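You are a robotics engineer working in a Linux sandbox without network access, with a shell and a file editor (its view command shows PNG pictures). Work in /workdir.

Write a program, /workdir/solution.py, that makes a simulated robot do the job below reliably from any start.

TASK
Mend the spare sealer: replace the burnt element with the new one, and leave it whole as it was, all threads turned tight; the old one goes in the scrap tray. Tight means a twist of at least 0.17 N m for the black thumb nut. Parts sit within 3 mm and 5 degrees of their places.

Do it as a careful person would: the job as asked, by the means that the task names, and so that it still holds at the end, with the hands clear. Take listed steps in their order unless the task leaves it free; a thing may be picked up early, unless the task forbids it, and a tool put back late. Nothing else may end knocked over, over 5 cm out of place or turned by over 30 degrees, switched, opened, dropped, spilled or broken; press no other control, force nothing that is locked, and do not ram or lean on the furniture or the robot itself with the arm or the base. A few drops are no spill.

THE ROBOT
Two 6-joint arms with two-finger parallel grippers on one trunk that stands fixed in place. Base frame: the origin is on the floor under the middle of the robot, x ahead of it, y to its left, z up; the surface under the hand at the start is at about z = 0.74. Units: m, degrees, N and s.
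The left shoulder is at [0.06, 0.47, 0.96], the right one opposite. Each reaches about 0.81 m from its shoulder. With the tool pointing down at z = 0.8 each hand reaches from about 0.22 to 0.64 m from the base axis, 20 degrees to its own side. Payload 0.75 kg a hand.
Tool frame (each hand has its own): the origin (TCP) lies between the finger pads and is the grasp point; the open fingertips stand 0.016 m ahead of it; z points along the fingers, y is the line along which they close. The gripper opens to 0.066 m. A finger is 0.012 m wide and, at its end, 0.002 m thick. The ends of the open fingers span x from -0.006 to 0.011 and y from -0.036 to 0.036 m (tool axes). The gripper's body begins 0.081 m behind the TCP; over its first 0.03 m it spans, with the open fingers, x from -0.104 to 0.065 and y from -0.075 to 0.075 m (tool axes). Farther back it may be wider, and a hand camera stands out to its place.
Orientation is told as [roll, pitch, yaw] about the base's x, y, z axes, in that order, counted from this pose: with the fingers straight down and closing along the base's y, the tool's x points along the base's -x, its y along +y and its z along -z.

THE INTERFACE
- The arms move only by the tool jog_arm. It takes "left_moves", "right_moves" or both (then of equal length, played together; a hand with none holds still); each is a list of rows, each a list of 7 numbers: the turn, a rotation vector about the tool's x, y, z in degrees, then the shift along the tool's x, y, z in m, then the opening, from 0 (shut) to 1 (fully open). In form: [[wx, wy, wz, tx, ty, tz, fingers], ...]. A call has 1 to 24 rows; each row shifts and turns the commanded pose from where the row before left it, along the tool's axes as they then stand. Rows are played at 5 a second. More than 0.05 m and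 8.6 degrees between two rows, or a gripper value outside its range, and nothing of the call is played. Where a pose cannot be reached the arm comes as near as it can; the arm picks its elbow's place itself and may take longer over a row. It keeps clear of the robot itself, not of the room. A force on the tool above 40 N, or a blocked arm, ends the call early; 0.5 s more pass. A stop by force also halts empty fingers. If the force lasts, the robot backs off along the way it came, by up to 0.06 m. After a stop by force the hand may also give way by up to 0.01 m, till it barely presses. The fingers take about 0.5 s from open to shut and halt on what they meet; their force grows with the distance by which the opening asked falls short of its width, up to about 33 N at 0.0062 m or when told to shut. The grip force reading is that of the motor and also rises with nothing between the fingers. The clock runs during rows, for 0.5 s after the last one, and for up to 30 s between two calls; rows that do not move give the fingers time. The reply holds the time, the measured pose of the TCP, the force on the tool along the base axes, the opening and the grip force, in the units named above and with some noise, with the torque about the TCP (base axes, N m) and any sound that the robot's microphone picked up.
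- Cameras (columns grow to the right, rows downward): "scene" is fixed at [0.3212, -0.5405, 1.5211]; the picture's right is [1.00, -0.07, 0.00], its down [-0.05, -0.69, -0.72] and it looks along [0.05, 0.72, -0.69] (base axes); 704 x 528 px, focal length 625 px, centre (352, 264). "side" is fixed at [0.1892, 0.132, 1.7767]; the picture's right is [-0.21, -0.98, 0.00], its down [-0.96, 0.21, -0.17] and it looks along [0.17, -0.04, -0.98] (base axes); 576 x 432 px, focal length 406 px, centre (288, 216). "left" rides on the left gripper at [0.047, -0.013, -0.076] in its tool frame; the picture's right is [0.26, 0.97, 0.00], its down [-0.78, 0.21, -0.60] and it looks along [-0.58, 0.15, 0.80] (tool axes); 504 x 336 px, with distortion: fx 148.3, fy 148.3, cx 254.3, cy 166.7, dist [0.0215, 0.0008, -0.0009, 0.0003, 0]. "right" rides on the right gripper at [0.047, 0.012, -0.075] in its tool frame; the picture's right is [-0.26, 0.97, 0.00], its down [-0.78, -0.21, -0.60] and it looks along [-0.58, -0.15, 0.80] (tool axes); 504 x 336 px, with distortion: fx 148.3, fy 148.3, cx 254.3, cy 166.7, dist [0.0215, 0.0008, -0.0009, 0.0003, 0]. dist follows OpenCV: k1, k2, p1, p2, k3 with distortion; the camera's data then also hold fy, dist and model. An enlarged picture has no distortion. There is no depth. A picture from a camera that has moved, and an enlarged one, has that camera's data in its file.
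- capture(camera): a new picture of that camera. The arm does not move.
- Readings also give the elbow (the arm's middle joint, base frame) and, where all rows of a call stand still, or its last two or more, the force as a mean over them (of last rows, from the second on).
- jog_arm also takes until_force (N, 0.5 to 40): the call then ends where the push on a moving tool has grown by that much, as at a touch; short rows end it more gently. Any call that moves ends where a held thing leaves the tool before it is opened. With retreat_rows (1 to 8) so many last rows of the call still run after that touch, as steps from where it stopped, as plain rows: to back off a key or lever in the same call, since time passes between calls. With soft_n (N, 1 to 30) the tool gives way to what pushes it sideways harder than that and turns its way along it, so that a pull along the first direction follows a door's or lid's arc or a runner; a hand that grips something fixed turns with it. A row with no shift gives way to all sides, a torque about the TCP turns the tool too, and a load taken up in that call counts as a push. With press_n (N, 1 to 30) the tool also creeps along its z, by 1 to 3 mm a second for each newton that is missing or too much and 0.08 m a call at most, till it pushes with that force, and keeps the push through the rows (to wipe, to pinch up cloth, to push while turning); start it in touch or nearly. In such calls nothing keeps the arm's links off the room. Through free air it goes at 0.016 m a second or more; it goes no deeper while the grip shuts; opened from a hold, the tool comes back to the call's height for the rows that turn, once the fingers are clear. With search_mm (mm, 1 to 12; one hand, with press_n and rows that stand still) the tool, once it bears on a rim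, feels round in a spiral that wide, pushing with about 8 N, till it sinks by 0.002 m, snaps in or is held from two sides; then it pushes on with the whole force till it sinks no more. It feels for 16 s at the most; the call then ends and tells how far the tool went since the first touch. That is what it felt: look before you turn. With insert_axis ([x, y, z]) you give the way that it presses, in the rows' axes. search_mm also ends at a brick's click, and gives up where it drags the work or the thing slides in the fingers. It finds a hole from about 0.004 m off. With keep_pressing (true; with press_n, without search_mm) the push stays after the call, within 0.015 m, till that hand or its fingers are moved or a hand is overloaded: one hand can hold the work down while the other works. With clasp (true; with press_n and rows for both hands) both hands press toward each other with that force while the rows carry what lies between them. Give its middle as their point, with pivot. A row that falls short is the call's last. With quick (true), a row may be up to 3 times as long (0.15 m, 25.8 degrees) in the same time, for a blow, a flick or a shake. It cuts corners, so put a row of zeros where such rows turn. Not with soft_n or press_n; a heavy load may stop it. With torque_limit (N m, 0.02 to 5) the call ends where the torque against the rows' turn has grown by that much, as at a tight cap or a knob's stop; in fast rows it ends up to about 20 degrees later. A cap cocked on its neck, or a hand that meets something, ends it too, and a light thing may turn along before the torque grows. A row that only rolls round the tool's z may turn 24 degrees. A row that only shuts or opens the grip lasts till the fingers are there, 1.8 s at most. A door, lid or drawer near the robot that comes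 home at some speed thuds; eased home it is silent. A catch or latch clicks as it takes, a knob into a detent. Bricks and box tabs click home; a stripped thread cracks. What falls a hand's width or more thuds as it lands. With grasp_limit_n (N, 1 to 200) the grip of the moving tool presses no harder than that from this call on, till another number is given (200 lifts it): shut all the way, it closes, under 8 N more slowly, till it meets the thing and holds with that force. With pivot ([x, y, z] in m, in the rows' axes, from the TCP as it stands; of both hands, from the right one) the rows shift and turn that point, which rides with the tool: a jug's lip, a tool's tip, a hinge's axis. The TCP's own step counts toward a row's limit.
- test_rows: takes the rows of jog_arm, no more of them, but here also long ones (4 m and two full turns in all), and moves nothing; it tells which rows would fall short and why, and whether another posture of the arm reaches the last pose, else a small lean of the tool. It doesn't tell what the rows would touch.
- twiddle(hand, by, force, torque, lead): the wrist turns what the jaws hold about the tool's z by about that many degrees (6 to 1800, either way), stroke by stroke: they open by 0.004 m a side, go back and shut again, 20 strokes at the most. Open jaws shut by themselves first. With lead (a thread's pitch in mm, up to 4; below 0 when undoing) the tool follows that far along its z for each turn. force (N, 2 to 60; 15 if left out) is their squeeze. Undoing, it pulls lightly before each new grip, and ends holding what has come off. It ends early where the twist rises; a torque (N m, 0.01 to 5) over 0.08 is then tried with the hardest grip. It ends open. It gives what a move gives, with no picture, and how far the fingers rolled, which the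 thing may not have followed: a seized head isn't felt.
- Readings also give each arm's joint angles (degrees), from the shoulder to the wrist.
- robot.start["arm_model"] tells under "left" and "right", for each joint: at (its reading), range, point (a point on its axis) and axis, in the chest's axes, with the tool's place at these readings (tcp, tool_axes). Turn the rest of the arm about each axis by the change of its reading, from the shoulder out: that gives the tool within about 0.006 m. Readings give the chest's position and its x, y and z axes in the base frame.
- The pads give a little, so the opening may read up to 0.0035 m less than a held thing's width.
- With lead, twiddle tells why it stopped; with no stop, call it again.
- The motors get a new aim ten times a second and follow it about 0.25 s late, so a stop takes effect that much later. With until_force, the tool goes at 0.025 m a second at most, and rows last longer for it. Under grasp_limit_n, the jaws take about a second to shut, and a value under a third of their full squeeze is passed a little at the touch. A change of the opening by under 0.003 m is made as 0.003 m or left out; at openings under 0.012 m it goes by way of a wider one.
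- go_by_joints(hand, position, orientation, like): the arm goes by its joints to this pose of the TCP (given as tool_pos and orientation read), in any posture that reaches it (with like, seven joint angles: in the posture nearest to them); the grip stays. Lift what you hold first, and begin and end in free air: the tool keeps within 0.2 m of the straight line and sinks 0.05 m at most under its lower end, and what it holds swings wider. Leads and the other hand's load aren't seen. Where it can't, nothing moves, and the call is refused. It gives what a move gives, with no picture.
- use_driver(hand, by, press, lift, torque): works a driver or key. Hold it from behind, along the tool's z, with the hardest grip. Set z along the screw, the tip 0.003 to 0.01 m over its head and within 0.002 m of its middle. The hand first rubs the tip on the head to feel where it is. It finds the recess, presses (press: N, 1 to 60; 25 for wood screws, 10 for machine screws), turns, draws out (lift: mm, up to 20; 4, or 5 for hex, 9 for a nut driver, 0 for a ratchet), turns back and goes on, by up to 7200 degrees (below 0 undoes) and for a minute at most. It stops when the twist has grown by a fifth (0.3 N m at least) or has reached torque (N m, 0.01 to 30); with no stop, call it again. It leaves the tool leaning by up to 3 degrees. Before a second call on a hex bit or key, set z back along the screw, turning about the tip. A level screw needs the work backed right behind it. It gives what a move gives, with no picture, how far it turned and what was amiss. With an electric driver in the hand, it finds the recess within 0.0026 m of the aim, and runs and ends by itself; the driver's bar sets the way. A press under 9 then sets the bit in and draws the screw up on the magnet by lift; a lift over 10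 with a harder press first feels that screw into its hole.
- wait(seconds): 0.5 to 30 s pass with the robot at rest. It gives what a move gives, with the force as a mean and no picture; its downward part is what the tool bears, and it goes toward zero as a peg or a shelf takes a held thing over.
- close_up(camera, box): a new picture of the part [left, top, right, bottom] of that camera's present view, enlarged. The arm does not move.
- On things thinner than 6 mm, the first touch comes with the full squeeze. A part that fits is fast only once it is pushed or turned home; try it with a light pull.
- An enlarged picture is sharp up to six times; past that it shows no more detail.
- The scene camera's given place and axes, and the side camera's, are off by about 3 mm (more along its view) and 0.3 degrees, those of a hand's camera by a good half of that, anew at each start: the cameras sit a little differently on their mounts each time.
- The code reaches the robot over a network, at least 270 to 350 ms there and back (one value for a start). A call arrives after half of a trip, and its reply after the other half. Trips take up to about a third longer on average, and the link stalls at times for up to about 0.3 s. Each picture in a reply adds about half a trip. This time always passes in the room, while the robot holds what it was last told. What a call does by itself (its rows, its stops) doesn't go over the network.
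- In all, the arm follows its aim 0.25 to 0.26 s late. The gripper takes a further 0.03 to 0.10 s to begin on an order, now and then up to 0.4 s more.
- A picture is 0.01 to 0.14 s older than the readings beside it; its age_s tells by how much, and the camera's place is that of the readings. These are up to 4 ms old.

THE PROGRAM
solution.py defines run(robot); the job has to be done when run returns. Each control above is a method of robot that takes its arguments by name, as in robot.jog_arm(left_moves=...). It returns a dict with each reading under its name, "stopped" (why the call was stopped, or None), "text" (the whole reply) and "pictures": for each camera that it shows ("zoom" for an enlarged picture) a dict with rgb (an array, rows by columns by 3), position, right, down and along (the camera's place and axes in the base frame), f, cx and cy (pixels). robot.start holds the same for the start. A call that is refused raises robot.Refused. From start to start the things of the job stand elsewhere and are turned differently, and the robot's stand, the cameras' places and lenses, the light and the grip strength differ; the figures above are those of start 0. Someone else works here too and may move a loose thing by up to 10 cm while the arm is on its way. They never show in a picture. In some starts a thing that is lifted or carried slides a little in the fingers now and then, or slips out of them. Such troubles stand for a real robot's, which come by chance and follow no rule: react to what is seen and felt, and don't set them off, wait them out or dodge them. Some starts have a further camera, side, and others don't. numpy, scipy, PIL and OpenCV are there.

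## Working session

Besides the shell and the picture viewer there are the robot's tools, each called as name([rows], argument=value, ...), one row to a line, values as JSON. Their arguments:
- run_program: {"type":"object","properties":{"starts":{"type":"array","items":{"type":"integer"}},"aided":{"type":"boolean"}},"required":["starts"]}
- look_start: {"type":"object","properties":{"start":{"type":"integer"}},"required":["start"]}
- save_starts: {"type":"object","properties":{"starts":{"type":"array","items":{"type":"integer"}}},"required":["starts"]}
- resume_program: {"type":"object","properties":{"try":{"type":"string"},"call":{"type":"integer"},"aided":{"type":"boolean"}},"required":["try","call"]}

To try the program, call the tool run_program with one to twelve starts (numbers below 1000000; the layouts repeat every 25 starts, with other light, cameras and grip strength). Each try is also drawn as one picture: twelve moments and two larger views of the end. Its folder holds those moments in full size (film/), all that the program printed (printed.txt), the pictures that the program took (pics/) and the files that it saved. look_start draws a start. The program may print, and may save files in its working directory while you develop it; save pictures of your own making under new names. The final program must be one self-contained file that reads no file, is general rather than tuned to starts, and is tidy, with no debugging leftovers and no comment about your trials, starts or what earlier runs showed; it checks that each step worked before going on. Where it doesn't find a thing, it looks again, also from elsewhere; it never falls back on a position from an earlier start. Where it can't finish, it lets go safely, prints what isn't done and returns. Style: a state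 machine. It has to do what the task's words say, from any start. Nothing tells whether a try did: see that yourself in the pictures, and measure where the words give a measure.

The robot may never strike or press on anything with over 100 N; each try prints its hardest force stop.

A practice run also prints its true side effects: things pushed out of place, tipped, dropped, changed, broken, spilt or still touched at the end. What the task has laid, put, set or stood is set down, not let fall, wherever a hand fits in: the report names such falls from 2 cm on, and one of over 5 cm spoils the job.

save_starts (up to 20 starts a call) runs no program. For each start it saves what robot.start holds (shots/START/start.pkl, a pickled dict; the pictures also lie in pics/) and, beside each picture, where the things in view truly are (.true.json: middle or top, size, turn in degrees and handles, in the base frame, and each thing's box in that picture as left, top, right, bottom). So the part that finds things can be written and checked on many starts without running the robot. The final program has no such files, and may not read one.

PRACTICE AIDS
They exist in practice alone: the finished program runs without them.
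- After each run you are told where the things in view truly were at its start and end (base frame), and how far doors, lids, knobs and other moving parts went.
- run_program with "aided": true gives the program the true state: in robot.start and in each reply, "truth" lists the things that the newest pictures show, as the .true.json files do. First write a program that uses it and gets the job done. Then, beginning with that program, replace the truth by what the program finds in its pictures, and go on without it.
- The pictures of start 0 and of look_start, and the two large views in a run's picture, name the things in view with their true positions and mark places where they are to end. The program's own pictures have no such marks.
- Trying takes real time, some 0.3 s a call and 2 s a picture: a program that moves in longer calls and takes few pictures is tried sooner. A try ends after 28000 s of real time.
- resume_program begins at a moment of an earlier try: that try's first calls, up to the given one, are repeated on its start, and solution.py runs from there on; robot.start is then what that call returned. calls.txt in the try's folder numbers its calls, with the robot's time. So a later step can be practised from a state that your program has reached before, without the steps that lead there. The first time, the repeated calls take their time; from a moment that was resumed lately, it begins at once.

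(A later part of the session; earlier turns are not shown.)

run_program(starts=[4,0,3], aided=true)

```text
start 4: the program ran to its end; ended at 770 s after 421 calls; force stops 0; side effects: none; picture: runs/016_start4/film.png
truly, at the start (base frame, m): spare sealer middle [0.476, -0.075, 0.796], turned -80.0 degrees; new element middle [0.297, -0.095, 0.758], turned -89.0 degrees; jaw cover middle [0.48, -0.1, 0.802], turned -80.0 degrees; black thumb nut middle [0.463, -0.002, 0.814], turned -80.0 degrees; black thumb nut middle [0.497, -0.199, 0.814], turned -80.0 degrees; scrap tray top [0.593, -0.093, 0.744], turned -87.0 degrees; spare sealer arm middle [0.441, 0.122, 0.985], turned to 115.0 degrees (shut 0.0, open 115.0); strip rest middle [0.341, -0.095, 0.748], turned -89.0 degrees; folded red t-shirt middle [0.486, -0.375, 0.771], turned -86.0 degrees; folded grey t-shirt middle [0.483, -0.372, 0.75], turned -88.0 degrees; scrap tray middle [0.593, -0.093, 0.753], turned -87.0 degrees
truly, at the end (base frame, m): spare sealer middle [0.474, -0.077, 0.796], turned -81.0 degrees; new element middle [0.297, -0.095, 0.758], turned -89.0 degrees; jaw cover middle [0.478, -0.101, 0.802], turned -81.0 degrees; black thumb nut middle [0.334, -0.068, 0.752], turned -64.0 degrees; black thumb nut middle [0.337, -0.111, 0.752], turned -34.0 degrees; scrap tray top [0.593, -0.093, 0.744], turned -87.0 degrees; scrap tray middle [0.593, -0.093, 0.753], turned -87.0 degrees; strip rest middle [0.341, -0.095, 0.748], turned -89.0 degrees; folded red t-shirt middle [0.486, -0.375, 0.771], turned -86.0 degrees; folded grey t-shirt middle [0.483, -0.372, 0.75], turned -88.0 degrees; sealer leaflet middle [0.768, -0.163, 0.873], turned -82.0 degrees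; spare sealer arm middle [0.443, 0.122, 0.985], turned to 115.0 degrees (shut 0.0, open 115.0)
truly, parts that move: spare sealer arm turns from 0 (shut) to 115 (open) degrees: 115 at the start, 115 to 115 on the way, 115 at the end
take: the right hand was stopped: stopped in row 6 (right hand): the held thing left the tool; the commanded pose is now the measured one
take: no hand can bring the cover to the strip rest
take: no hand can bring the cover to the strip rest
take: no hand can bring the cover to the strip rest
take: no hand can bring the cover to the strip rest
take: no hand can bring the cover to the strip rest
take: no hand can bring the cover to the strip rest
take: no hand can bring the cover to the strip rest
take: no hand can bring the cover to the strip rest
take: no hand can bring the cover to the strip rest

start 0: the program ran to its end; ended at 749 s after 418 calls; force stops 0; side effects: none; picture: runs/016_start0/film.png
truly, at the start (base frame, m): spare sealer middle [0.456, 0.127, 0.796], turned -93.0 degrees; new element middle [0.263, 0.07, 0.758], turned -90.0 degrees; jaw cover middle [0.454, 0.102, 0.802], turned -93.0 degrees; black thumb nut middle [0.461, 0.202, 0.814], turned -93.0 degrees; black thumb nut middle [0.448, 0.002, 0.814], turned -93.0 degrees; scrap tray top [0.568, 0.077, 0.744], turned -90.0 degrees; spare sealer arm middle [0.468, 0.327, 0.985], turned to 115.0 degrees (shut 0.0, open 115.0); strip rest middle [0.307, 0.07, 0.748], turned -90.0 degrees; folded red t-shirt middle [0.448, -0.2, 0.771], turned -88.0 degrees; folded grey t-shirt middle [0.445, -0.196, 0.75], turned -91.0 degrees; scrap tray middle [0.568, 0.077, 0.753], turned -90.0 degrees; sealer leaflet middle [0.755, 0.056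, 0.873], turned -82.0 degrees; yellow t-shirt middle [0.37, -0.44, 0.77], its own corners (two of the hem, then the upper outer ends) [[0.292, -0.42, 0.742], [0.359, -0.468, 0.744], [0.359, -0.526, 0.741], [0.314, -0.351, 0.741]], the middle of its top edge [0.469, -0.464, 0.749], 17% lying open
truly, at the end (base frame, m): spare sealer middle [0.453, 0.129, 0.796], turned -94.0 degrees; new element middle [0.269, 0.061, 0.758], turned -90.0 degrees; jaw cover middle [0.451, 0.103, 0.802], turned -94.0 degrees; black thumb nut middle [0.312, 0.07, 0.752], turned 99.0 degrees; black thumb nut middle [0.316, 0.039, 0.752], turned -69.0 degrees; burnt element middle [0.451, 0.103, 0.802], turned -94.0 degrees; scrap tray top [0.568, 0.077, 0.744], turned -90.0 degrees; spare sealer arm middle [0.467, 0.329, 0.985], turned to 115.0 degrees (shut 0.0, open 115.0); strip rest middle [0.313, 0.061, 0.748], turned -90.0 degrees; scrap tray middle [0.568, 0.077, 0.753], turned -90.0 degrees; yellow t-shirt middle [0.37, -0.44, 0.77], its own corners (two of the hem, then the upper outer ends) [[0.292, -0.42, 0.742], [0.359, -0.468, 0.744], [0.359, -0.526, 0.741], [0.314, -0.351, 0.741]], the middle of its top edge [0.469, -0.464, 0.749], 17% lying open; sealer leaflet middle [0.755, 0.056, 0.873], turned -82.0 degrees; folded red t-shirt middle [0.448, -0.2, 0.771], turned -88.0 degrees; folded grey t-shirt middle [0.445, -0.196, 0.75], turned -91.0 degrees
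truly, parts that move: spare sealer arm turns from 0 (shut) to 115 (open) degrees: 115 at the start, 115 to 115 on the way, 115 at the end
undo: the sealer is not where it was
take: the left hand was stopped: stopped in row 6 (left hand): the held thing left the tool; the commanded pose is now the measured one
take: no hand can bring the cover to the strip rest
take: no hand can bring the cover to the strip rest
take: no hand can bring the cover to the strip rest
take: no hand can bring the cover to the strip rest
take: no hand can bring the cover to the strip rest
take: no hand can bring the cover to the strip rest
take: no hand can bring the cover to the strip rest
take: no hand can bring the cover to the strip rest
take: no hand can bring the cover to the strip rest

start 3: the program ran to its end; ended at 741 s after 370 calls; force stops 0; side effects: burnt strip is still touched; picture: runs/016_start3/film.png
truly, at the start (base frame, m): spare sealer middle [0.465, 0.076, 0.796], turned -72.0 degrees; new element middle [0.281, 0.03, 0.758], turned -77.0 degrees; jaw cover middle [0.472, 0.052, 0.802], turned -72.0 degrees; black thumb nut middle [0.442, 0.147, 0.814], turned -72.0 degrees; black thumb nut middle [0.503, -0.043, 0.814], turned -72.0 degrees; burnt element middle [0.472, 0.052, 0.802], turned -72.0 degrees; scrap tray top [0.577, 0.073, 0.744], turned -78.0 degrees; spare sealer arm middle [0.404, 0.267, 0.985], turned to 115.0 degrees (shut 0.0, open 115.0); strip rest middle [0.323, 0.04, 0.748], turned -77.0 degrees; folded red t-shirt middle [0.516, -0.223, 0.771], turned -76.0 degrees; folded grey t-shirt middle [0.513, -0.22, 0.75], turned -79.0 degrees; scrap tray middle [0.577, 0.073, 0.753], turned -78.0 degrees
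truly, at the end (base frame, m): spare sealer middle [0.461, 0.075, 0.796], turned -73.0 degrees; new element middle [0.281, 0.03, 0.758], turned -77.0 degrees; jaw cover middle [0.36, 0.049, 0.761], turned -77.0 degrees; black thumb nut middle [0.314, 0.071, 0.752], turned -73.0 degrees; black thumb nut middle [0.324, 0.022, 0.752], turned -95.0 degrees; burnt element middle [0.469, 0.051, 0.839], turned -73.0 degrees; scrap tray top [0.577, 0.073, 0.744], turned -78.0 degrees; scrap tray middle [0.577, 0.073, 0.753], turned -78.0 degrees; strip rest middle [0.324, 0.039, 0.748], turned -77.0 degrees; spare sealer arm middle [0.404, 0.267, 0.985], turned to 115.0 degrees (shut 0.0, open 115.0); folded red t-shirt middle [0.516, -0.223, 0.771], turned -76.0 degrees; folded grey t-shirt middle [0.513, -0.22, 0.75], turned -79.0 degrees; sealer leaflet middle [0.779, 0.019, 0.873], turned -82.0 degrees; yellow t-shirt middle [0.491, -0.474, 0.77], its own corners (two of the hem, then the upper outer ends) [[0.41, -0.47, 0.742], [0.486, -0.504, 0.744], [0.497, -0.56, 0.741], [0.418, -0.398, 0.741]], the middle of its top edge [0.592, -0.477, 0.749], 17% lying open
truly, parts that move: spare sealer arm turns from 0 (shut) to 115 (open) degrees: 115 at the start, 115 to 115 on the way, 115 at the end
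set_down: the left hand cannot bring the burnt element to the scrap tray
set_down: the left hand cannot bring the burnt element to the scrap tray
set_down: the left hand cannot bring the burnt element to the scrap tray
set_down: the left hand cannot bring the burnt element to the scrap tray
set_down: the left hand cannot bring the burnt element to the scrap tray
set_down: the left hand cannot bring the burnt element to the scrap tray
set_down: the left hand cannot bring the burnt element to the scrap tray
set_down: the left hand cannot bring the burnt element to the scrap tray
set_down: the left hand cannot bring the burnt element to the scrap tray
set_down: the left hand cannot bring the burnt element to the scrap tray
```

```bash
cd /workdir; grep -n -v -E "sight|see |truth" runs/016_start4/dbg.txt | head -24 | cut -c1-220; echo; grep -A14 -m1 "STATE take" runs/016_start4/dbg.txt | cut -c1-260; echo; grep -A12 -m1 "STATE take" runs/016_start0/dbg.txt | cut -c1-260;echo; sed -n '/STATE take/,$p' runs/016_start3/dbg.txt | head -40 | cut -c1-260
```

```text
1:[2] STATE survey [('front nut', 'strip rest')] t=2
3:[6] STATE calibrate [('front nut', 'strip rest')] t=8
6:[15] STATE calibrate [('front nut', 'strip rest')] t=26
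9:[25] STATE search [('front nut', 'strip rest')] t=46
13:[29] STATE search [('front nut', 'strip rest')] t=50
17:[33] STATE undo [('front nut', 'strip rest')] t=50
51:[152] STATE set_down [('front nut', 'strip rest')] t=322
61:[165] STATE undo [('rear nut', 'strip rest')] t=341
127:[370] STATE set_down [('rear nut', 'strip rest')] t=708
137:[383] STATE take [('cover', 'strip rest')] t=724
142:[395]   !! stopped in row 6 (right hand): the held thing left the tool; the commanded pose is now the measured one ['stopped in row 6 (right hand): the held thing left the tool; the commanded pose is now the measured
143:[396] TROUBLE the right hand was stopped: stopped in row 6 (right hand): the held thing left the tool; the commanded pose is now the measured one
145:[396] STATE back_off [('cover', 'strip rest')] t=741
147:[398] STATE search [('cover', 'strip rest')] t=744
153:[405] STATE take [('cover', 'strip rest')] t=744
154:[405] TROUBLE no hand can bring the cover to the strip rest
156:[405] STATE back_off [('cover', 'strip rest')] t=744
158:[407] STATE take [('cover', 'strip rest')] t=751
159:[407] TROUBLE no hand can bring the cover to the strip rest
161:[407] STATE back_off [('cover', 'strip rest')] t=751
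163:[409] STATE take [('cover', 'strip rest')] t=754
164:[409] TROUBLE no hand can bring the cover to the strip rest
166:[409] STATE back_off [('cover', 'strip rest')] t=754
168:[411] STATE take [('cover', 'strip rest')] t=756

[383] STATE take [('cover', 'strip rest')] t=724
[387]   sight right True 0.88 193 corr (-0.4 0.3 0.1) (0.2 0.2 0.1) S (478.4 -100.6 -80.6)
[387]   see cover  True 0.90 186 n1 moved (-0.2 0.0 0.0 0.0 0.1 -0.0) sd (0.1 0.1 0.3) onS (-0.2 0.0 57.5)
[392]   sight right True 0.85 177 corr (-0.5 0.5 -0.3) (0.1 0.0 -0.1) S (478.3 -100.8 -80.6)
[392]   see cover  True 0.90 188 n1 moved (-0.2 -0.1 -0.0 0.3 -0.0 -0.0) sd (0.1 0.1 0.2) onS (-0.4 -0.1 57.5)
[395]   !! stopped in row 6 (right hand): the held thing left the tool; the commanded pose is now the measured one ['stopped in row 6 (right hand): the held thing left the tool; the commanded pose is now the measured one']
[396] TROUBLE the right hand was stopped: stopped in row 6 (right hand): the held thing left the tool; the commanded pose is now the measured one
[396]   truth new (297.0 -95.0 758.0) -89.0 0; cover (478.0 -101.0 802.0) -81.0 0; nut (334.0 -68.0 752.0) -64.0 0; nut (337.0 -111.0 752.0) -34.0 0; bur (478.0 -101.0 802.0) -81.0 0
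[396] STATE back_off [('cover', 'strip rest')] t=741
[398]   truth new (297.0 -95.0 758.0) -89.0 0; cover (478.0 -101.0 802.0) -81.0 0; nut (334.0 -68.0 752.0) -64.0 0; nut (337.0 -111.0 752.0) -34.0 0; bur (478.0 -101.0 802.0) -81.0 0
[398] STATE search [('cover', 'strip rest')] t=744
[402]   sight right False 0.33 127 corr (0.0 0.0 0.0) (0.0 0.0 0.0) S (478.3 -100.8 -80.6)
[402]   see cover  False 0.51 90 n9 moved (0.5 2.0 0.8 0.1 -0.6 4.0) sd (0.2 0.4 1.9) onS (1.1 11.4 0.8)
[405]   sight right False 0.34 131 corr (0.0 0.0 0.0) (0.0 0.0 0.0) S (478.3 -100.8 -80.6)
[405]   see cover  True 0.61 114 n9 moved (-4.4 0.0 -0.3 0.0 -1.3 -2.2) sd (2.6 0.3 1.2) onS (-91.7 11.6 -0.3)

[324] STATE take [('cover', 'strip rest')] t=655
[329]   sight left True 0.92 173 corr (0.6 -0.0 0.5) (0.2 -0.1 0.1) S (449.9 103.3 -93.8)
[329]   see cover  True 0.95 200 n1 moved (-0.3 -0.2 0.1 -0.0 0.0 0.0) sd (0.1 0.1 0.2) onS (0.3 0.2 57.6)
[334]   sight left True 0.82 147 corr (0.3 -0.0 -0.2) (-0.0 -0.0 0.0) S (449.9 103.5 -93.8)
[334]   see cover  True 0.99 199 n1 moved (-0.2 0.1 -0.2 -0.2 0.0 -0.0) sd (0.1 0.1 0.2) onS (0.5 0.1 57.4)
[338]   !! stopped in row 6 (left hand): the held thing left the tool; the commanded pose is now the measured one ['stopped in row 6 (left hand): the held thing left the tool; the commanded pose is now the measured one']
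[339] TROUBLE the left hand was stopped: stopped in row 6 (left hand): the held thing left the tool; the commanded pose is now the measured one
[339]   truth new (269.0 61.0 758.0) -90.0 0; cover (451.0 103.0 802.0) -94.0 0; nut (312.0 70.0 752.0) 99.0 0; nut (316.0 39.0 752.0) -69.0 0; bur (451.0 103.0 802.0) -94.0 0
[339] STATE back_off [('cover', 'strip rest')] t=676
[341]   truth new (269.0 61.0 758.0) -90.0 0; cover (451.0 103.0 802.0) -94.0 0; nut (312.0 70.0 752.0) 99.0 0; nut (316.0 39.0 752.0) -69.0 0; bur (451.0 103.0 802.0) -94.0 0
[341] STATE search [('cover', 'strip rest')] t=680
[345]   sight left False 0.34 126 corr (0.0 0.0 0.0) (0.0 0.0 0.0) S (449.9 103.5 -93.8)
[345]   see cover  False 0.51 89 n9 moved (-0.5 -0.1 -0.5 -0.0 -0.2 -3.9) sd (0.2 0.4 2.0) onS (-2.5 12.5 -0.5)

[316] STATE take [('cover', 'strip rest')] t=664
[320]   sight left True 0.88 171 corr (-0.7 0.6 1.1) (0.2 -0.1 -0.2) S (468.1 48.9 -73.9)
[320]   see cover  True 0.97 200 n1 moved (-0.1 -0.1 0.3 0.1 -0.0 -0.0) sd (0.0 0.1 0.3) onS (0.1 0.1 57.8)
[325]   sight left True 0.85 163 corr (-0.0 -0.2 -0.2) (0.2 -0.1 0.1) S (468.2 48.9 -74.0)
[325]   see cover  True 0.98 212 n1 moved (-0.2 0.2 -0.3 -0.1 0.0 -0.0) sd (0.1 0.1 0.2) onS (0.3 -0.1 57.5)
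[330]   truth new (281.0 30.0 758.0) -77.0 0; cover (469.0 51.0 802.0) -74.0 0; nut (314.0 71.0 752.0) -73.0 0; nut (324.0 23.0 752.0) -94.0 0; bur (469.0 51.0 802.0) -74.0 0
[330] STATE set_down [('cover', 'strip rest')] t=683
[334]   see cover held True 0.97 182 n1 moved (0.4 -0.1 -0.2 0.0 -0.1 0.1) sd (0.0 0.1 0.2) onS (-23.4 -103.4 141.8)
[334]   sight left True 0.85 342 corr (-0.0 -0.4 -0.6) (-0.2 0.3 0.1) S (468.1 49.1 -74.0)
[334]   see strip rest  True 0.75 86 n9 moved (-1.7 -0.2 -0.6 -0.0 -2.0 -0.3) sd (0.2 1.1 2.9) onS (-30.8 -143.8 -4.5)
[339]   see cover held True 0.90 170 n1 moved (-0.1 -0.2 0.3 -0.1 0.0 0.0) sd (0.0 0.1 0.2) onS (-28.5 -101.5 41.0)
[339]   sight left True 0.88 151 corr (-0.9 0.1 -0.2) (0.4 0.0 0.1) S (468.0 49.2 -74.0)
[339]   see strip rest  True 0.81 60 n9 moved (-0.2 -2.8 0.9 -0.2 -0.7 0.3) sd (0.3 1.8 2.5) onS (-31.1 -146.6 -3.6)
[346]   sight left True 0.86 171 corr (0.2 -0.2 0.1) (-0.1 -0.0 -0.1) S (468.1 49.2 -74.0)
[346]   see cover  True 0.89 186 n1 moved (-0.7 -0.9 0.6 -0.1 0.4 0.0) sd (0.1 0.1 0.3) onS (-29.3 -104.5 15.8)
[346]   truth new (281.0 30.0 758.0) -77.0 0; cover (360.0 49.0 761.0) -77.0 0; nut (314.0 71.0 752.0) -73.0 0; nut (324.0 22.0 752.0) -95.0 0; bur (469.0 51.0 802.0) -74.0 0
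[346] STATE take [('burnt element', 'scrap tray')] t=701
[350]   sight left True 0.94 175 corr (0.8 0.4 1.1) (-0.2 -0.3 -0.3) S (467.8 49.7 -73.9)
[350]   see burnt element  True 0.82 244 n9 moved (0.1 -0.1 0.1 -0.0 -0.0 -0.0) sd (0.1 0.1 0.3) onS (-0.1 0.1 60.1)
[354]   sight left True 0.81 88 corr (-0.2 0.2 -0.1) (-0.0 0.0 0.1) S (467.7 49.6 -73.9)
[354]   see burnt element  True 0.75 178 n9 moved (0.3 -0.0 -0.3 -0.0 0.3 -0.1) sd (0.2 0.1 0.5) onS (-0.4 0.1 59.8)
[361]   truth new (281.0 30.0 758.0) -77.0 0; cover (360.0 49.0 761.0) -77.0 0; nut (314.0 71.0 752.0) -73.0 0; nut (324.0 22.0 752.0) -95.0 0; bur (469.0 51.0 802.0) -74.0 0
[361] STATE set_down [('burnt element', 'scrap tray')] t=724
[361] TROUBLE the left hand cannot bring the burnt element to the scrap tray
[361]   truth new (281.0 30.0 758.0) -77.0 0; cover (360.0 49.0 761.0) -77.0 0; nut (314.0 71.0 752.0) -73.0 0; nut (324.0 22.0 752.0) -95.0 0; bur (469.0 51.0 802.0) -74.0 0
[361] STATE back_off [('burnt element', 'scrap tray')] t=724
[362]   truth new (281.0 30.0 758.0) -77.0 0; cover (360.0 49.0 761.0) -77.0 0; nut (314.0 71.0 752.0) -73.0 0; nut (324.0 22.0 752.0) -95.0 0; bur (469.0 51.0 802.0) -74.0 0
[362] STATE set_down [('burnt element', 'scrap tray')] t=726
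[362] TROUBLE the left hand cannot bring the burnt element to the scrap tray
[362]   truth new (281.0 30.0 758.0) -77.0 0; cover (360.0 49.0 761.0) -77.0 0; nut (314.0 71.0 752.0) -73.0 0; nut (324.0 22.0 752.0) -95.0 0; bur (469.0 51.0 802.0) -74.0 0
[362] STATE back_off [('burnt element', 'scrap tray')] t=726
[363]   truth new (281.0 30.0 758.0) -77.0 0; cover (360.0 49.0 761.0) -77.0 0; nut (314.0 71.0 752.0) -73.0 0; nut (324.0 22.0 752.0) -95.0 0; bur (469.0 51.0 802.0) -74.0 0
[363] STATE set_down [('burnt element', 'scrap tray')] t=728
[363] TROUBLE the left hand cannot bring the burnt element to the scrap tray
[363]   truth new (281.0 30.0 758.0) -77.0 0; cover (360.0 49.0 761.0) -77.0 0; nut (314.0 71.0 752.0) -73.0 0; nut (324.0 22.0 752.0) -95.0 0; bur (469.0 51.0 802.0) -74.0 0
[363] STATE back_off [('burnt element', 'scrap tray')] t=728
[364]   truth new (281.0 30.0 758.0) -77.0 0; cover (360.0 49.0 761.0) -77.0 0; nut (314.0 71.0 752.0) -73.0 0; nut (324.0 22.0 752.0) -95.0 0; bur (469.0 51.0 802.0) -74.0 0
[364] STATE set_down [('burnt element', 'scrap tray')] t=730
[364] TROUBLE the left hand cannot bring the burnt element to the scrap tray
[364]   truth new (281.0 30.0 758.0) -77.0 0; cover (360.0 49.0 761.0) -77.0 0; nut (314.0 71.0 752.0) -73.0 0; nut (324.0 22.0 752.0) -95.0 0; bur (469.0 51.0 802.0) -74.0 0
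```

```bash
cd /workdir && ls && wc -l src/*.py dev/*.py && cat src/a_head.py src/c_shapes.py
```

```text
D.pkl
an1.py
an10.py
an11.py
an12.py
an13.py
an14.py
an15.py
an16.py
an17.py
an2.py
an3.py
an4.py
an5.py
an6.py
an6b.py
an8.py
an9.py
dev
lay.py
mk.py
mont.py
pics
plot.py
res7.pkl
runs
shots
solution.py
src
start0
    99 src/a_head.py
   205 src/b_vision.py
   128 src/c_shapes.py
   252 src/d_arm.py
   188 src/e_scene.py
   232 src/f_room.py
   303 src/g_job.py
    61 dev/ba.py
    69 dev/base.py
    56 dev/cal.py
   109 dev/debug.py
    20 dev/e1.py
    68 dev/e10.py
    43 dev/e11.py
    96 dev/e12.py
    19 dev/e2.py
    23 dev/e3.py
    16 dev/e4.py
    30 dev/e5.py
    19 dev/e6.py
    26 dev/e7.py
    16 dev/e8.py
    34 dev/e9.py
    34 dev/kin.py
    22 dev/off.py
    34 dev/t1.py
    13 dev/t2.py
    14 dev/t3.py
   108 dev/vis.py
  2337 total
"""Mend the spare sealer: nuts off, cover off, change the element, cover on, nuts tight."""
import cv2
import numpy as np
from scipy.spatial.transform import Rotation

MM, DEG = 0.001, np.pi / 180
EX, EY, EZ = np.eye(3)
TABLE = 0.74
HANDS = ("left", "right")


class Trouble(Exception):
    """A step did not work; the state machine decides what to do about it."""


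# ---------------------------------------------------------------- rigid motions

def unit(v):
    v = np.asarray(v, float)
    return v / (np.linalg.norm(v, axis=-1, keepdims=True) + 1e-12)


def turn(w):
    return cv2.Rodrigues(np.asarray(w, float))[0]


def frame(R=np.eye(3), p=(0, 0, 0)):
    T = np.eye(4)
    T[:3, :3], T[:3, 3] = R, p
    return T


def shift(x=0.0, y=0.0, z=0.0):
    return frame(p=(x, y, z))


def spin(w, about=(0, 0, 0)):
    R = turn(w)
    return frame(R, about - R @ about)


def twist(x):
    return frame(turn(x[3:]), x[:3])


def untwist(T):
    return np.r_[T[:3, 3], Rotation.from_matrix(T[:3, :3]).as_rotvec()]


def flat(x, y, yaw, z=TABLE):
    return frame(turn(EZ * yaw), (x, y, z))


def inv(T):
    return frame(T[:3, :3].T, -T[:3, :3].T @ T[:3, 3])


def apply(T, P):
    return np.asarray(P) @ T[:3, :3].T + T[:3, 3]


def heading(T):
    return np.arctan2(T[1, 0], T[0, 0])


def tilt(T):
    return np.arccos(np.clip(T[2, 2], -1, 1))


def unrolled(T):
    """The same pose with its y axis level."""
    y = unit(np.cross(EZ, T[:3, 0]))
    return frame(np.c_[T[:3, 0], y, np.cross(T[:3, 0], y)], T[:3, 3])


def gap(A, B):
    return np.linalg.norm(A[:3, 3] - B[:3, 3])


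def between(A, B, step, angle):
    """Poses on the straight way from A to B, B included."""
    d = untwist(inv(A) @ B)
    n = int(np.ceil(max(np.linalg.norm(d[:3]) / step, np.linalg.norm(d[3:]) / angle, 1)))
    return [A @ twist(d * (i + 1) / n) for i in range(n)]


def wire(box, pitch=8):
    """Points along the edges of a box (mm), in metres."""
    lo, hi = np.array(box, float)
    axes = [np.linspace(a, b, int((b - a) / pitch) + 2) for a, b in zip(lo, hi)]
    P = np.stack(np.meshgrid(*axes), -1).reshape(-1, 3)
    return P[((P == lo) | (P == hi)).sum(1) >= 2] * MM


def pointing_down(p, yaw, lean=0.0, grip=(0, 0, 0)):
    """Tool pose with its point grip at p, its x toward yaw and the wrist leant toward that side."""
    R = turn(EZ * yaw) @ turn(EY * lean) @ np.diag([1.0, -1, -1])
    return frame(R, p - R @ grip)


# ---------------------------------------------------------------- shapes, in mm
# The sealer's frame lies on the table midway between the studs, x toward its free end, y away from the robot.
# Every other thing has its frame in the middle of its underside, x along its length.

STUD_X, STUD_TOP = 100, 78
BODY = ((-175.1, -36, 4.6), (124.9, 36, 48))
CHEEKS = ((-176, -26, 48), (-142, 26, 113))
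PRESS_ARM = ((-300, -18, 100), (-140, 18, 360))
LABELS = ((-35.2, 64.6, 12.8, 38.8), (-146, -115.8, 13.8, 35.7))
NUT = ((-12, -12, 0), (12, 12, 14))
COVER = ((-109, -10, 0), (109, 10, 9))
ELEMENT = ((-109, -7, 0), (109, 7, 5))
REST = ((-70, -60, 0), (70, 60, 16))
RAILS = (((-70, -60, 0), (-60, 60, 16)), ((60, -60, 0), (70, 60, 16)))
TRAY = ((-135, -37.5, 0), (135, 37.5, 26))
NUT_SEAT, COVER_SEAT, ELEMENT_SEAT = 66.5, 57.5, 60
OPENING = 66


def body_pattern(eye):
    top = np.vstack([spots(range(-130, 121, 25), (-29, 29), 47, WHITE), spots((119,), (-24, 24), 47, WHITE, 3)])
    end = unhidden(np.vstack([spots((137,), (-24, -8, 8, 24), z, WHITE, -1.5) for z in (0, 47)]), eye, [BODY], np.inf)
    return np.vstack([unhidden(top, eye, [((-112, -10, 48), (112, 10, 67))]), end, surround(BODY, WHITE, eye, 12, 24)])


def rest_pattern(eye):
    return np.vstack([spots((-45, -15, 15, 45), (-20, 0, 20, 52), 5, WOOD), spots((-65, 65), (-55, -20, 0, 20, 55), 16, WOOD),
                      surround(REST, WOOD, eye, 9, 26)])


def tray_pattern(eye):
    return np.vstack([spots(np.linspace(-127, 127, 9), (-30, 0, 30), 26, RED), surround(TRAY, RED, eye, 9, 27)])


def strip_pattern(box, colour, plates):
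    """plates: whether the metal ends show the strip's colour (1) or not (-1)."""
    def pattern(eye):
        top = box[1][2]
        return np.vstack([spots(range(-60, 61, 20), (-4, 4), top, colour), spots((-85, 85), (-4, 4), top, colour, 2),
                          spots((-96, 96), (-4, 4), top, colour, 2 * plates), surround(box, colour, eye, 7, 24)])
    return pattern


def nut_pattern(eye):
    return np.vstack([spots((-6, 6), (-6, 6), 14, BLACK), spots((-8, 8), (0,), 14, BLACK), spots((0,), (-8, 8), 14, BLACK),
                      surround(NUT, BLACK, eye, 6, 8)])


def body_edges(eye):
    E = [outline(BODY, 5.2, eye, SAT, 5)]
    y = BODY[0][1]
    if eye[1] < (y - 10) * MM:
        for x0, x1, z0, z1 in LABELS:
            E += [line((x0, y, z0), (x1, y, z0), -EZ, LUM, 8), line((x0, y, z1), (x1, y, z1), EZ, LUM, 8),
                  line((x0, y, z0), (x0, y, z1), -EX, LUM, 5), line((x1, y, z0), (x1, y, z1), EX, LUM, 5)]
    return unhidden(np.vstack(E), eye, [((-110, -10, 48), (110, 10, 67))])


def stud_edges(eye):
    """The stud's frame lies on the table under it."""
    side = np.cross(EZ, unit(eye * (1, 1, 0)))
    E = [line(s * 2.52 * side + 68 * EZ, s * 2.52 * side + 75.5 * EZ, s * side, ANY, 6) for s in (-1, 1)]
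    return np.vstack(E + [arc((0, 0, STUD_TOP), 1.6, ANY, 4, np.arctan2(-eye[1], -eye[0]), 0.9)])


def nut_edges(eye):
    away = np.arctan2(-eye[1], -eye[0])
    half = np.pi - np.arccos(min(1.0, 11.4 * MM / np.hypot(*eye[:2])))
    return np.vstack([arc((0, 0, 14), 3.9, -GOLD, 16), arc((0, 0, 13.7), 11.6, ANY, 16, away, half, 0.5)])


def strip_edges(z, half, lines, joint):
    """The top face of a strip: lines along its middle part, and the metal plates at its ends."""
    E = [line((-85, s * y, z), (85, s * y, z), s * EY, rise, 34) for y, rise in lines for s in (-1, 1)]
    for e in (-1, 1):
        E += [line((e * x, -half, z), (e * x, half, z), e * EX, rise, 8) for x, rise in ((90.9, joint), (109.1, ANY))]
        E += [line((e * 91, s * half, z), (e * 109, s * half, z), s * EY, ANY, 6) for s in (-1, 1)]
    return np.vstack(E)


def cover_edges(eye):
    return strip_edges(9, 9.85, [(9.62, -WARM)], -WARM)


def element_edges(eye):
    return strip_edges(5, 7, [(6.9, ANY), (2, WARM + LUM)], GOLD)


def rest_edges(eye):
    boxes = (((-70, -60, 0), (70, 60, 5)),) + RAILS
    E = np.vstack([outline(box, 0.3, eye, -WARM, 6) for box in boxes])
    return unhidden(E, eye, np.array(boxes) + [[0.7], [-0.7]], np.inf)


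def tray_edges(eye):
    return outline(TRAY, 4, eye, -WARM, 8)


def placed(model, T):
    """An edge model, put at the pose T of another frame."""
    def edges(eye):
        E = model(apply(inv(T), eye)).copy()
        E[:, :9] = (E[:, :9].reshape(-1, 3) @ T[:3, :3].T).reshape(-1, 9)
        E[:, :3] += T[:3, 3]
        return E
    return edges


def finger_edges(width):
    """The outline of the fingers' ends, in the tool frame."""
    E = []
    for s in (-1, 1):
        y = s * (width / 2 - 0.1)
        a, b, c = np.array([(8.9, y + s * 1.7, 15.5), (8.9, y, 15.5), (-1.1, y, 15.4)])
        front, rear = np.array([(0.161, s * 0.543, -1), (-0.369, s * 0.104, -1)])
        E += [line(a + front, a + 16 * front, EX, VIVID, 12), line(b - EX, c + EX, EZ, VIVID, 10),
              line(c + rear, c + 16 * rear, -EX, VIVID, 12)]
    return np.vstack(E)


def finger_corners(width, side):
    """Corners of one finger's hull, in the tool frame."""
    P = np.array([(8.9, 0, 15.5), (8.9, 1.8, 15.5), (-1.1, 0, 15.5), (-1.1, 1.8, 15.5), (13, 17, -12), (20, 26, -38),
                  (25, 26, -48), (23, 6, -52), (-23, 6.5, -44), (-26, 9, -52), (-26, 24, -52), (24, 26, -68),
                  (20, 9, -68), (-20, 10, -68), (-20, 24, -68)], float)
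    return (P + (0, width / 2, 0)) * (MM, side * MM, MM)
```

```bash
cd /workdir && cat src/g_job.py
```

```text
# ---------------------------------------------------------------- the job

class Missing(Trouble):
    def __init__(self, thing):
        super().__init__(f"the {thing.name} is not where it was")
        self.thing = thing


class Job:
    """The state machine. A state does one step and checks it, or raises Trouble; decide picks the state that follows."""

    PATIENCE = 9

    def __init__(self, robot):
        self.link = Link(robot)
        self.arms = [Arm(self.link, hand) for hand in HANDS]
        self.scene = scene = Scene(self.link, self.arms)
        self.room = Room(scene)
        front, rear = scene.nuts
        self.tasks = [(front, scene.rest), (rear, scene.rest), (scene.cover, scene.rest), (scene.burnt, scene.tray),
                      (scene.new, scene.sealer), (scene.cover, scene.sealer), (rear, scene.sealer), (front, scene.sealer)]
        self.arm, self.surveyed, self.uncalibrated, self.missing, self.troubles = self.arms[0], False, list(self.arms), [], 0

    def run(self):
        state = self.decide()
        while state:
            try:
                state()
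                state = self.decide()
            except Trouble as why:
                print(f"{state.__name__}: {why}")
                self.troubles += 1
                if isinstance(why, Missing):
                    self.missing.insert(0, why.thing)
                state = self.back_off if self.troubles <= self.PATIENCE else None

    def decide(self):
        if not self.surveyed:
            return self.survey
        if self.uncalibrated:
            return self.calibrate
        if self.missing:
            return self.search
        if not self.tasks:
            return None
        part, goal = self.tasks[0]
        if self.arm.load:
            return self.fit if goal is self.scene.sealer else self.set_down
        if part.is_nut and self.scene.mounted(part):
            return self.tighten if goal is self.scene.sealer else self.undo
        return self.take

    def task_done(self):
        self.tasks.pop(0)
        self.troubles = 0

    # ------------------------------------------------------------ pieces of the states

    def use(self, arm):
        if arm is not self.arm:
            self.room.travel(self.arm, self.arm.home)
            self.arm = arm

    def look(self, thing):
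        if not self.scene.watch(self.arm, thing):
            raise Missing(self.scene.sealer if self.scene.mounted(thing) else thing)

    def rise(self, pace=10):
        self.arm.move(self.room.above(self.arm, self.arm.pose_at(self.arm.aim)), pace=pace)

    def close_in(self, thing, aim, height, opening):
        """Come from above to height mm over the tool pose aim(), which follows what is seen of the thing on the way."""
        arm, room, planned = self.arm, self.room, aim()
        room.travel(arm, room.standoff(arm, room.above(arm, planned), opening), opening)
        self.look(thing)
        if gap(planned, aim()) > 20 * MM:
            raise Trouble(f"the {thing.name} has moved")
        low = shift(z=height * MM) @ aim()
        room.travel(arm, room.above(arm, low))
        if self.room.lowest(arm, low) < TRAVEL_HEIGHT:
            arm.move(low)
        self.look(thing)

    def seize(self, part, force=200):
        self.arm.grip(0, force)
        if abs(self.arm.width + 0.7 - 2 * part.box[1, 1]) > 3:
            raise Trouble(f"the fingers did not close on the {part.name}")

    def carry(self, part):
        part.put(part.pose, self.arm)
        part.local[1, 3] = 0
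        self.arm.load = part

    def release(self, holder):
        part, self.arm.load = self.arm.load, None
        part.put(part.pose, holder)
        self.arm.grip(gape(part) - 4)

    def misfit(self, part, height=0.0):
        """How far (mm) the part's holes are from their studs, sideways and above its seat raised by height mm."""
        holes = apply(inv(self.scene.sealer.pose) @ part.pose, part.marks)
        studs = apply(part.seat, part.marks)
        d = (holes[np.argsort(holes[:, 0])] - studs) / MM
        return np.hypot(d[:, 0], d[:, 1]).max(), np.abs(d[:, 2] - height).max()

    def prepare_turning(self, nut, way, suits=lambda arm, lean: True):
        """Choose a hand and its strokes (way 1 undoes), and bring it to the start of the first: lean, yaws."""
        options = sorted([(*each, arm) for arm in self.arms for each in self.room.strokes(arm, nut)], key=lambda each: -each[0])
        choice = next((each for each in options if suits(each[3], each[1])), None)
        if choice is None:
            raise Trouble(f"no hand can turn the {nut.name}")
        _, lean, yaws, arm = choice
        yaws = yaws[::way]
        self.use(arm)
        self.close_in(nut, lambda: nut_grasp(nut.pose[:3, 3], yaws[-1], lean), 18, gape(nut))
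        arm.move(*[nut_grasp(nut.pose[:3, 3] + 18 * MM * EZ, yaw, lean) for yaw in yaws[::-1]], pace=20)
        self.look(nut)
        arm.settle(nut_grasp(nut.pose[:3, 3] + 15 * MM * EZ, yaws[0], lean), within=1.5)
        arm.move(nut_grasp(nut.pose[:3, 3], yaws[0], lean), pace=5)
        return lean, yaws

    def stroke(self, nut, lean, yaws, force, pull):
        """Grip the nut and turn it, pulling it up by pull mm (or pressing); returns how far the hand rose (mm)."""
        arm = self.arm
        self.look(nut)
        poses = [nut_grasp(nut.pose[:3, 3] + z * MM * EZ, yaw, lean) for yaw, z in zip(yaws, np.linspace(0, pull, len(yaws)))]
        arm.settle(poses[0], within=1.2)
        self.seize(nut, force)
        before = arm.pose[2, 3]
        arm.move(*poses[1:], pace=20, free=False)
        self.scene.bearings.doubt(2, 1)
        return (arm.pose[2, 3] - before) / MM

    def swing_back(self, nut, lean, yaws):
        poses = [nut_grasp(nut.pose[:3, 3], yaw, lean) for yaw in yaws[::-1]]
        self.arm.move(poses[0], opening=gape(nut), hold=2, free=False)
        self.arm.move(*poses[1:], pace=20)

    # ------------------------------------------------------------ the states

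    def survey(self):
        """Take the hands out of the fixed cameras' way and find the things roughly."""
        scene = self.scene
        for arm in self.arms:
            _, y, z = arm.pose[:3, 3]
            arm.move(pointing_down(np.array([arm.home[0, 3], y, max(z, 0.98)]), np.pi), arm.home, pace=35)
        views = scene.fixed_views()
        scene.sealer.put(flat(0.45, 0, -np.pi / 2))
        for thing, around, height in ((scene.sealer, scene.sealer, 0), (scene.rest, scene.sealer, 0),
                                      (scene.tray, scene.sealer, 0), (scene.new, scene.rest, 16)):
            thing.put(shift(z=height * MM) @ around.pose)
            found = scene.candidates(thing, views, 0.12 if thing is scene.new else 0.28, 40)
            if found:
                thing.put(found[0])
            if thing is scene.sealer and not found:
                raise Trouble("the sealer is not to be seen")
        scene.bearings.move_sealer(scene.sealer.pose)
        scene.new.put(scene.new.pose, scene.rest)
        self.surveyed, self.missing = True, [scene.rest, scene.new]

    def calibrate(self):
        """Find where a hand's camera sits, and by the sight of the sealer where the hand truly is."""
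        arm, sealer = self.uncalibrated[0], self.scene.sealer
        self.use(arm)
        for T in self.room.vantages(arm, apply(sealer.pose, (0.02, 0, 0.05)), 0.25):
            self.room.travel(arm, T)
            if arm.fit_mount() and self.scene.search(arm, sealer):
                self.uncalibrated.pop(0)
                return
        raise Trouble(f"the {arm.hand} hand's camera shows no sealer")

    def search(self):
        """Look for a missing thing from above its last place, then where the fixed cameras suggest."""
        thing, scene, arm = self.missing[0], self.scene, self.arm

        def places():
            last = thing.pose
            yield last
            self.room.travel(arm, arm.home)
            yield from scene.candidates(thing, scene.fixed_views(), 0.25, 90)[:3]
            yield from [shift(x, y) @ last for x, y in ((0, 0.1), (0, -0.1), (0.1, 0), (-0.08, 0))]

        found = scene.search(arm, thing)
        for T in [] if found else places():
            vantage = next(self.room.vantages(arm, T[:3, 3], 0.22), None)
            if vantage is not None:
                self.room.travel(arm, vantage, OPENING)
                found = scene.search(arm, thing, T)
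                if found:
                    break
        if not found:
            raise Trouble(f"the {thing.name} is not to be found")
        self.missing.pop(0)

    def undo(self):
        nut, goal = self.tasks[0]
        lean, yaws = self.prepare_turning(
            nut, 1, lambda arm, lean: self.room.spot(arm, nut, nut_grasp(np.zeros(3), 0, lean), goal, nut.pose) is not None)
        for turns in np.arange(1, 10 * 2 * np.pi / np.ptp(yaws)) * np.ptp(yaws) / (2 * np.pi):
            nearly_off = turns > 4.5 or nut.local[2, 3] > (NUT_SEAT + 3) * MM
            rose = self.stroke(nut, lean, yaws, 200, 5 * nearly_off)
            if nearly_off and rose > 2.5:
                nut.put(self.arm.pose @ inv(nut_grasp(np.zeros(3), 0, lean)))
                self.carry(nut)
                self.rise(pace=4)
                return
            self.swing_back(nut, lean, yaws)
        raise Trouble(f"the {nut.name} does not come off")

    def take(self):
        part, goal = self.tasks[0]
        way = pick(self.room.ways(self.arms, part, goal))
        if way is None:
            raise Trouble(f"no hand can bring the {part.name} to the {goal.name}")
        _, arm, hold, T = way
        part.put(T, part.holder)
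        self.use(arm)
        self.close_in(part, lambda: part.pose @ hold, 18, gape(part))
        arm.settle(shift(z=14 * MM) @ part.pose @ hold, within=1.5)
        arm.move(part.pose @ hold, pace=4)
        arm.settle(part.pose @ hold, tries=2)
        self.seize(part)
        self.carry(part)
        arm.move(shift(z=24 * MM) @ arm.pose_at(arm.aim), pace=3)
        self.rise()

    def destination(self):
        """A function that gives the tool pose at which the load lies on a free spot of the task's goal."""
        part, goal = self.tasks[0]
        spot = self.room.spot(self.arm, part, inv(part.local), goal, part.pose)
        if spot is None:
            raise Trouble(f"the {self.arm.hand} hand cannot bring the {part.name} to the {goal.name}")
        return lambda z=0: shift(z=z * MM) @ goal.pose @ spot[1] @ inv(part.local)

    def set_down(self):
        (part, goal), arm = self.tasks[0], self.arm
        aim = self.destination()
        self.close_in(goal, aim, 30, arm.width)
        arm.settle(aim(22), within=2)
        arm.move(aim(-1), pace=4, free=False)
        self.release(goal)
        self.rise()
        self.look(part)
        if gap(part.pose, goal.pose) > 80 * MM:
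            raise Trouble(f"the {part.name} missed the {goal.name}")
        self.task_done()

    def fit(self):
        """Lower the load onto its studs."""
        part, arm, sealer = self.arm.load, self.arm, self.scene.sealer
        aim = self.destination()
        hover = STUD_TOP + 5 - part.seat[2, 3] / MM - (7.5 if part is self.scene.cover else 0)
        depth = 4.8 if part.is_nut else 0
        self.close_in(sealer, aim, hover + 3, arm.width)
        for _ in range(4):
            arm.settle(aim(hover), apply(part.local, part.marks), within=0.6)
            self.look(sealer)
            if self.misfit(part, hover)[0] < 1.0:
                break
        arm.move(aim(depth - 2), pace=2, free=False)
        self.look(sealer)
        aside, high = self.misfit(part, depth)
        say('fit', aside, high)
        if aside > 2.5 or high > 2.5:
            raise Trouble(f"the {part.name} did not go onto its studs")
        self.release(sealer)
        self.rise()
        self.look(part)
        aside, high = self.misfit(part, depth)
        say('fitted', aside, high)
        if aside > 2.5 or high > 1.5:
            part.put(part.pose)
            raise Trouble(f"the {part.name} is not seated")
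        if not part.is_nut:
            self.task_done()

    def tighten(self):
        nut = self.tasks[0][0]
        lean, yaws = self.prepare_turning(nut, -1)
        for turns in np.arange(1, 7.5 * 2 * np.pi / np.ptp(yaws)) * np.ptp(yaws) / (2 * np.pi):
            rose = self.stroke(nut, lean, yaws, 10, -3)
            say('tighten', f'{turns:.2f} z {nut.local[2, 3] / MM:.2f} rose {rose:.1f} roll torque {self.arm.reading("wrist_torque") @ self.arm.pose[:3, 2]:.3f}', self.arm.reading('wrist_torque'), self.arm.reading('grasp_force'), self.arm.width)
            self.swing_back(nut, lean, yaws)
        self.rise()
        self.task_done()

    def back_off(self):
        """After trouble: let go of what is not being carried, note what has slipped out, and rise."""
        arm, part = self.arm, self.arm.load
        if part and arm.width < 2 * part.box[1, 1] - 5:
            part.put(flat(*part.pose[:2, 3], heading(part.pose)))
            arm.load = None
            self.missing.insert(0, part)
        if not arm.load:
            arm.grip(max(arm.opening, min(OPENING, arm.width + 12)))
        if self.surveyed:
            self.rise(pace=5)


def run(robot):
    Job(robot).run()
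```

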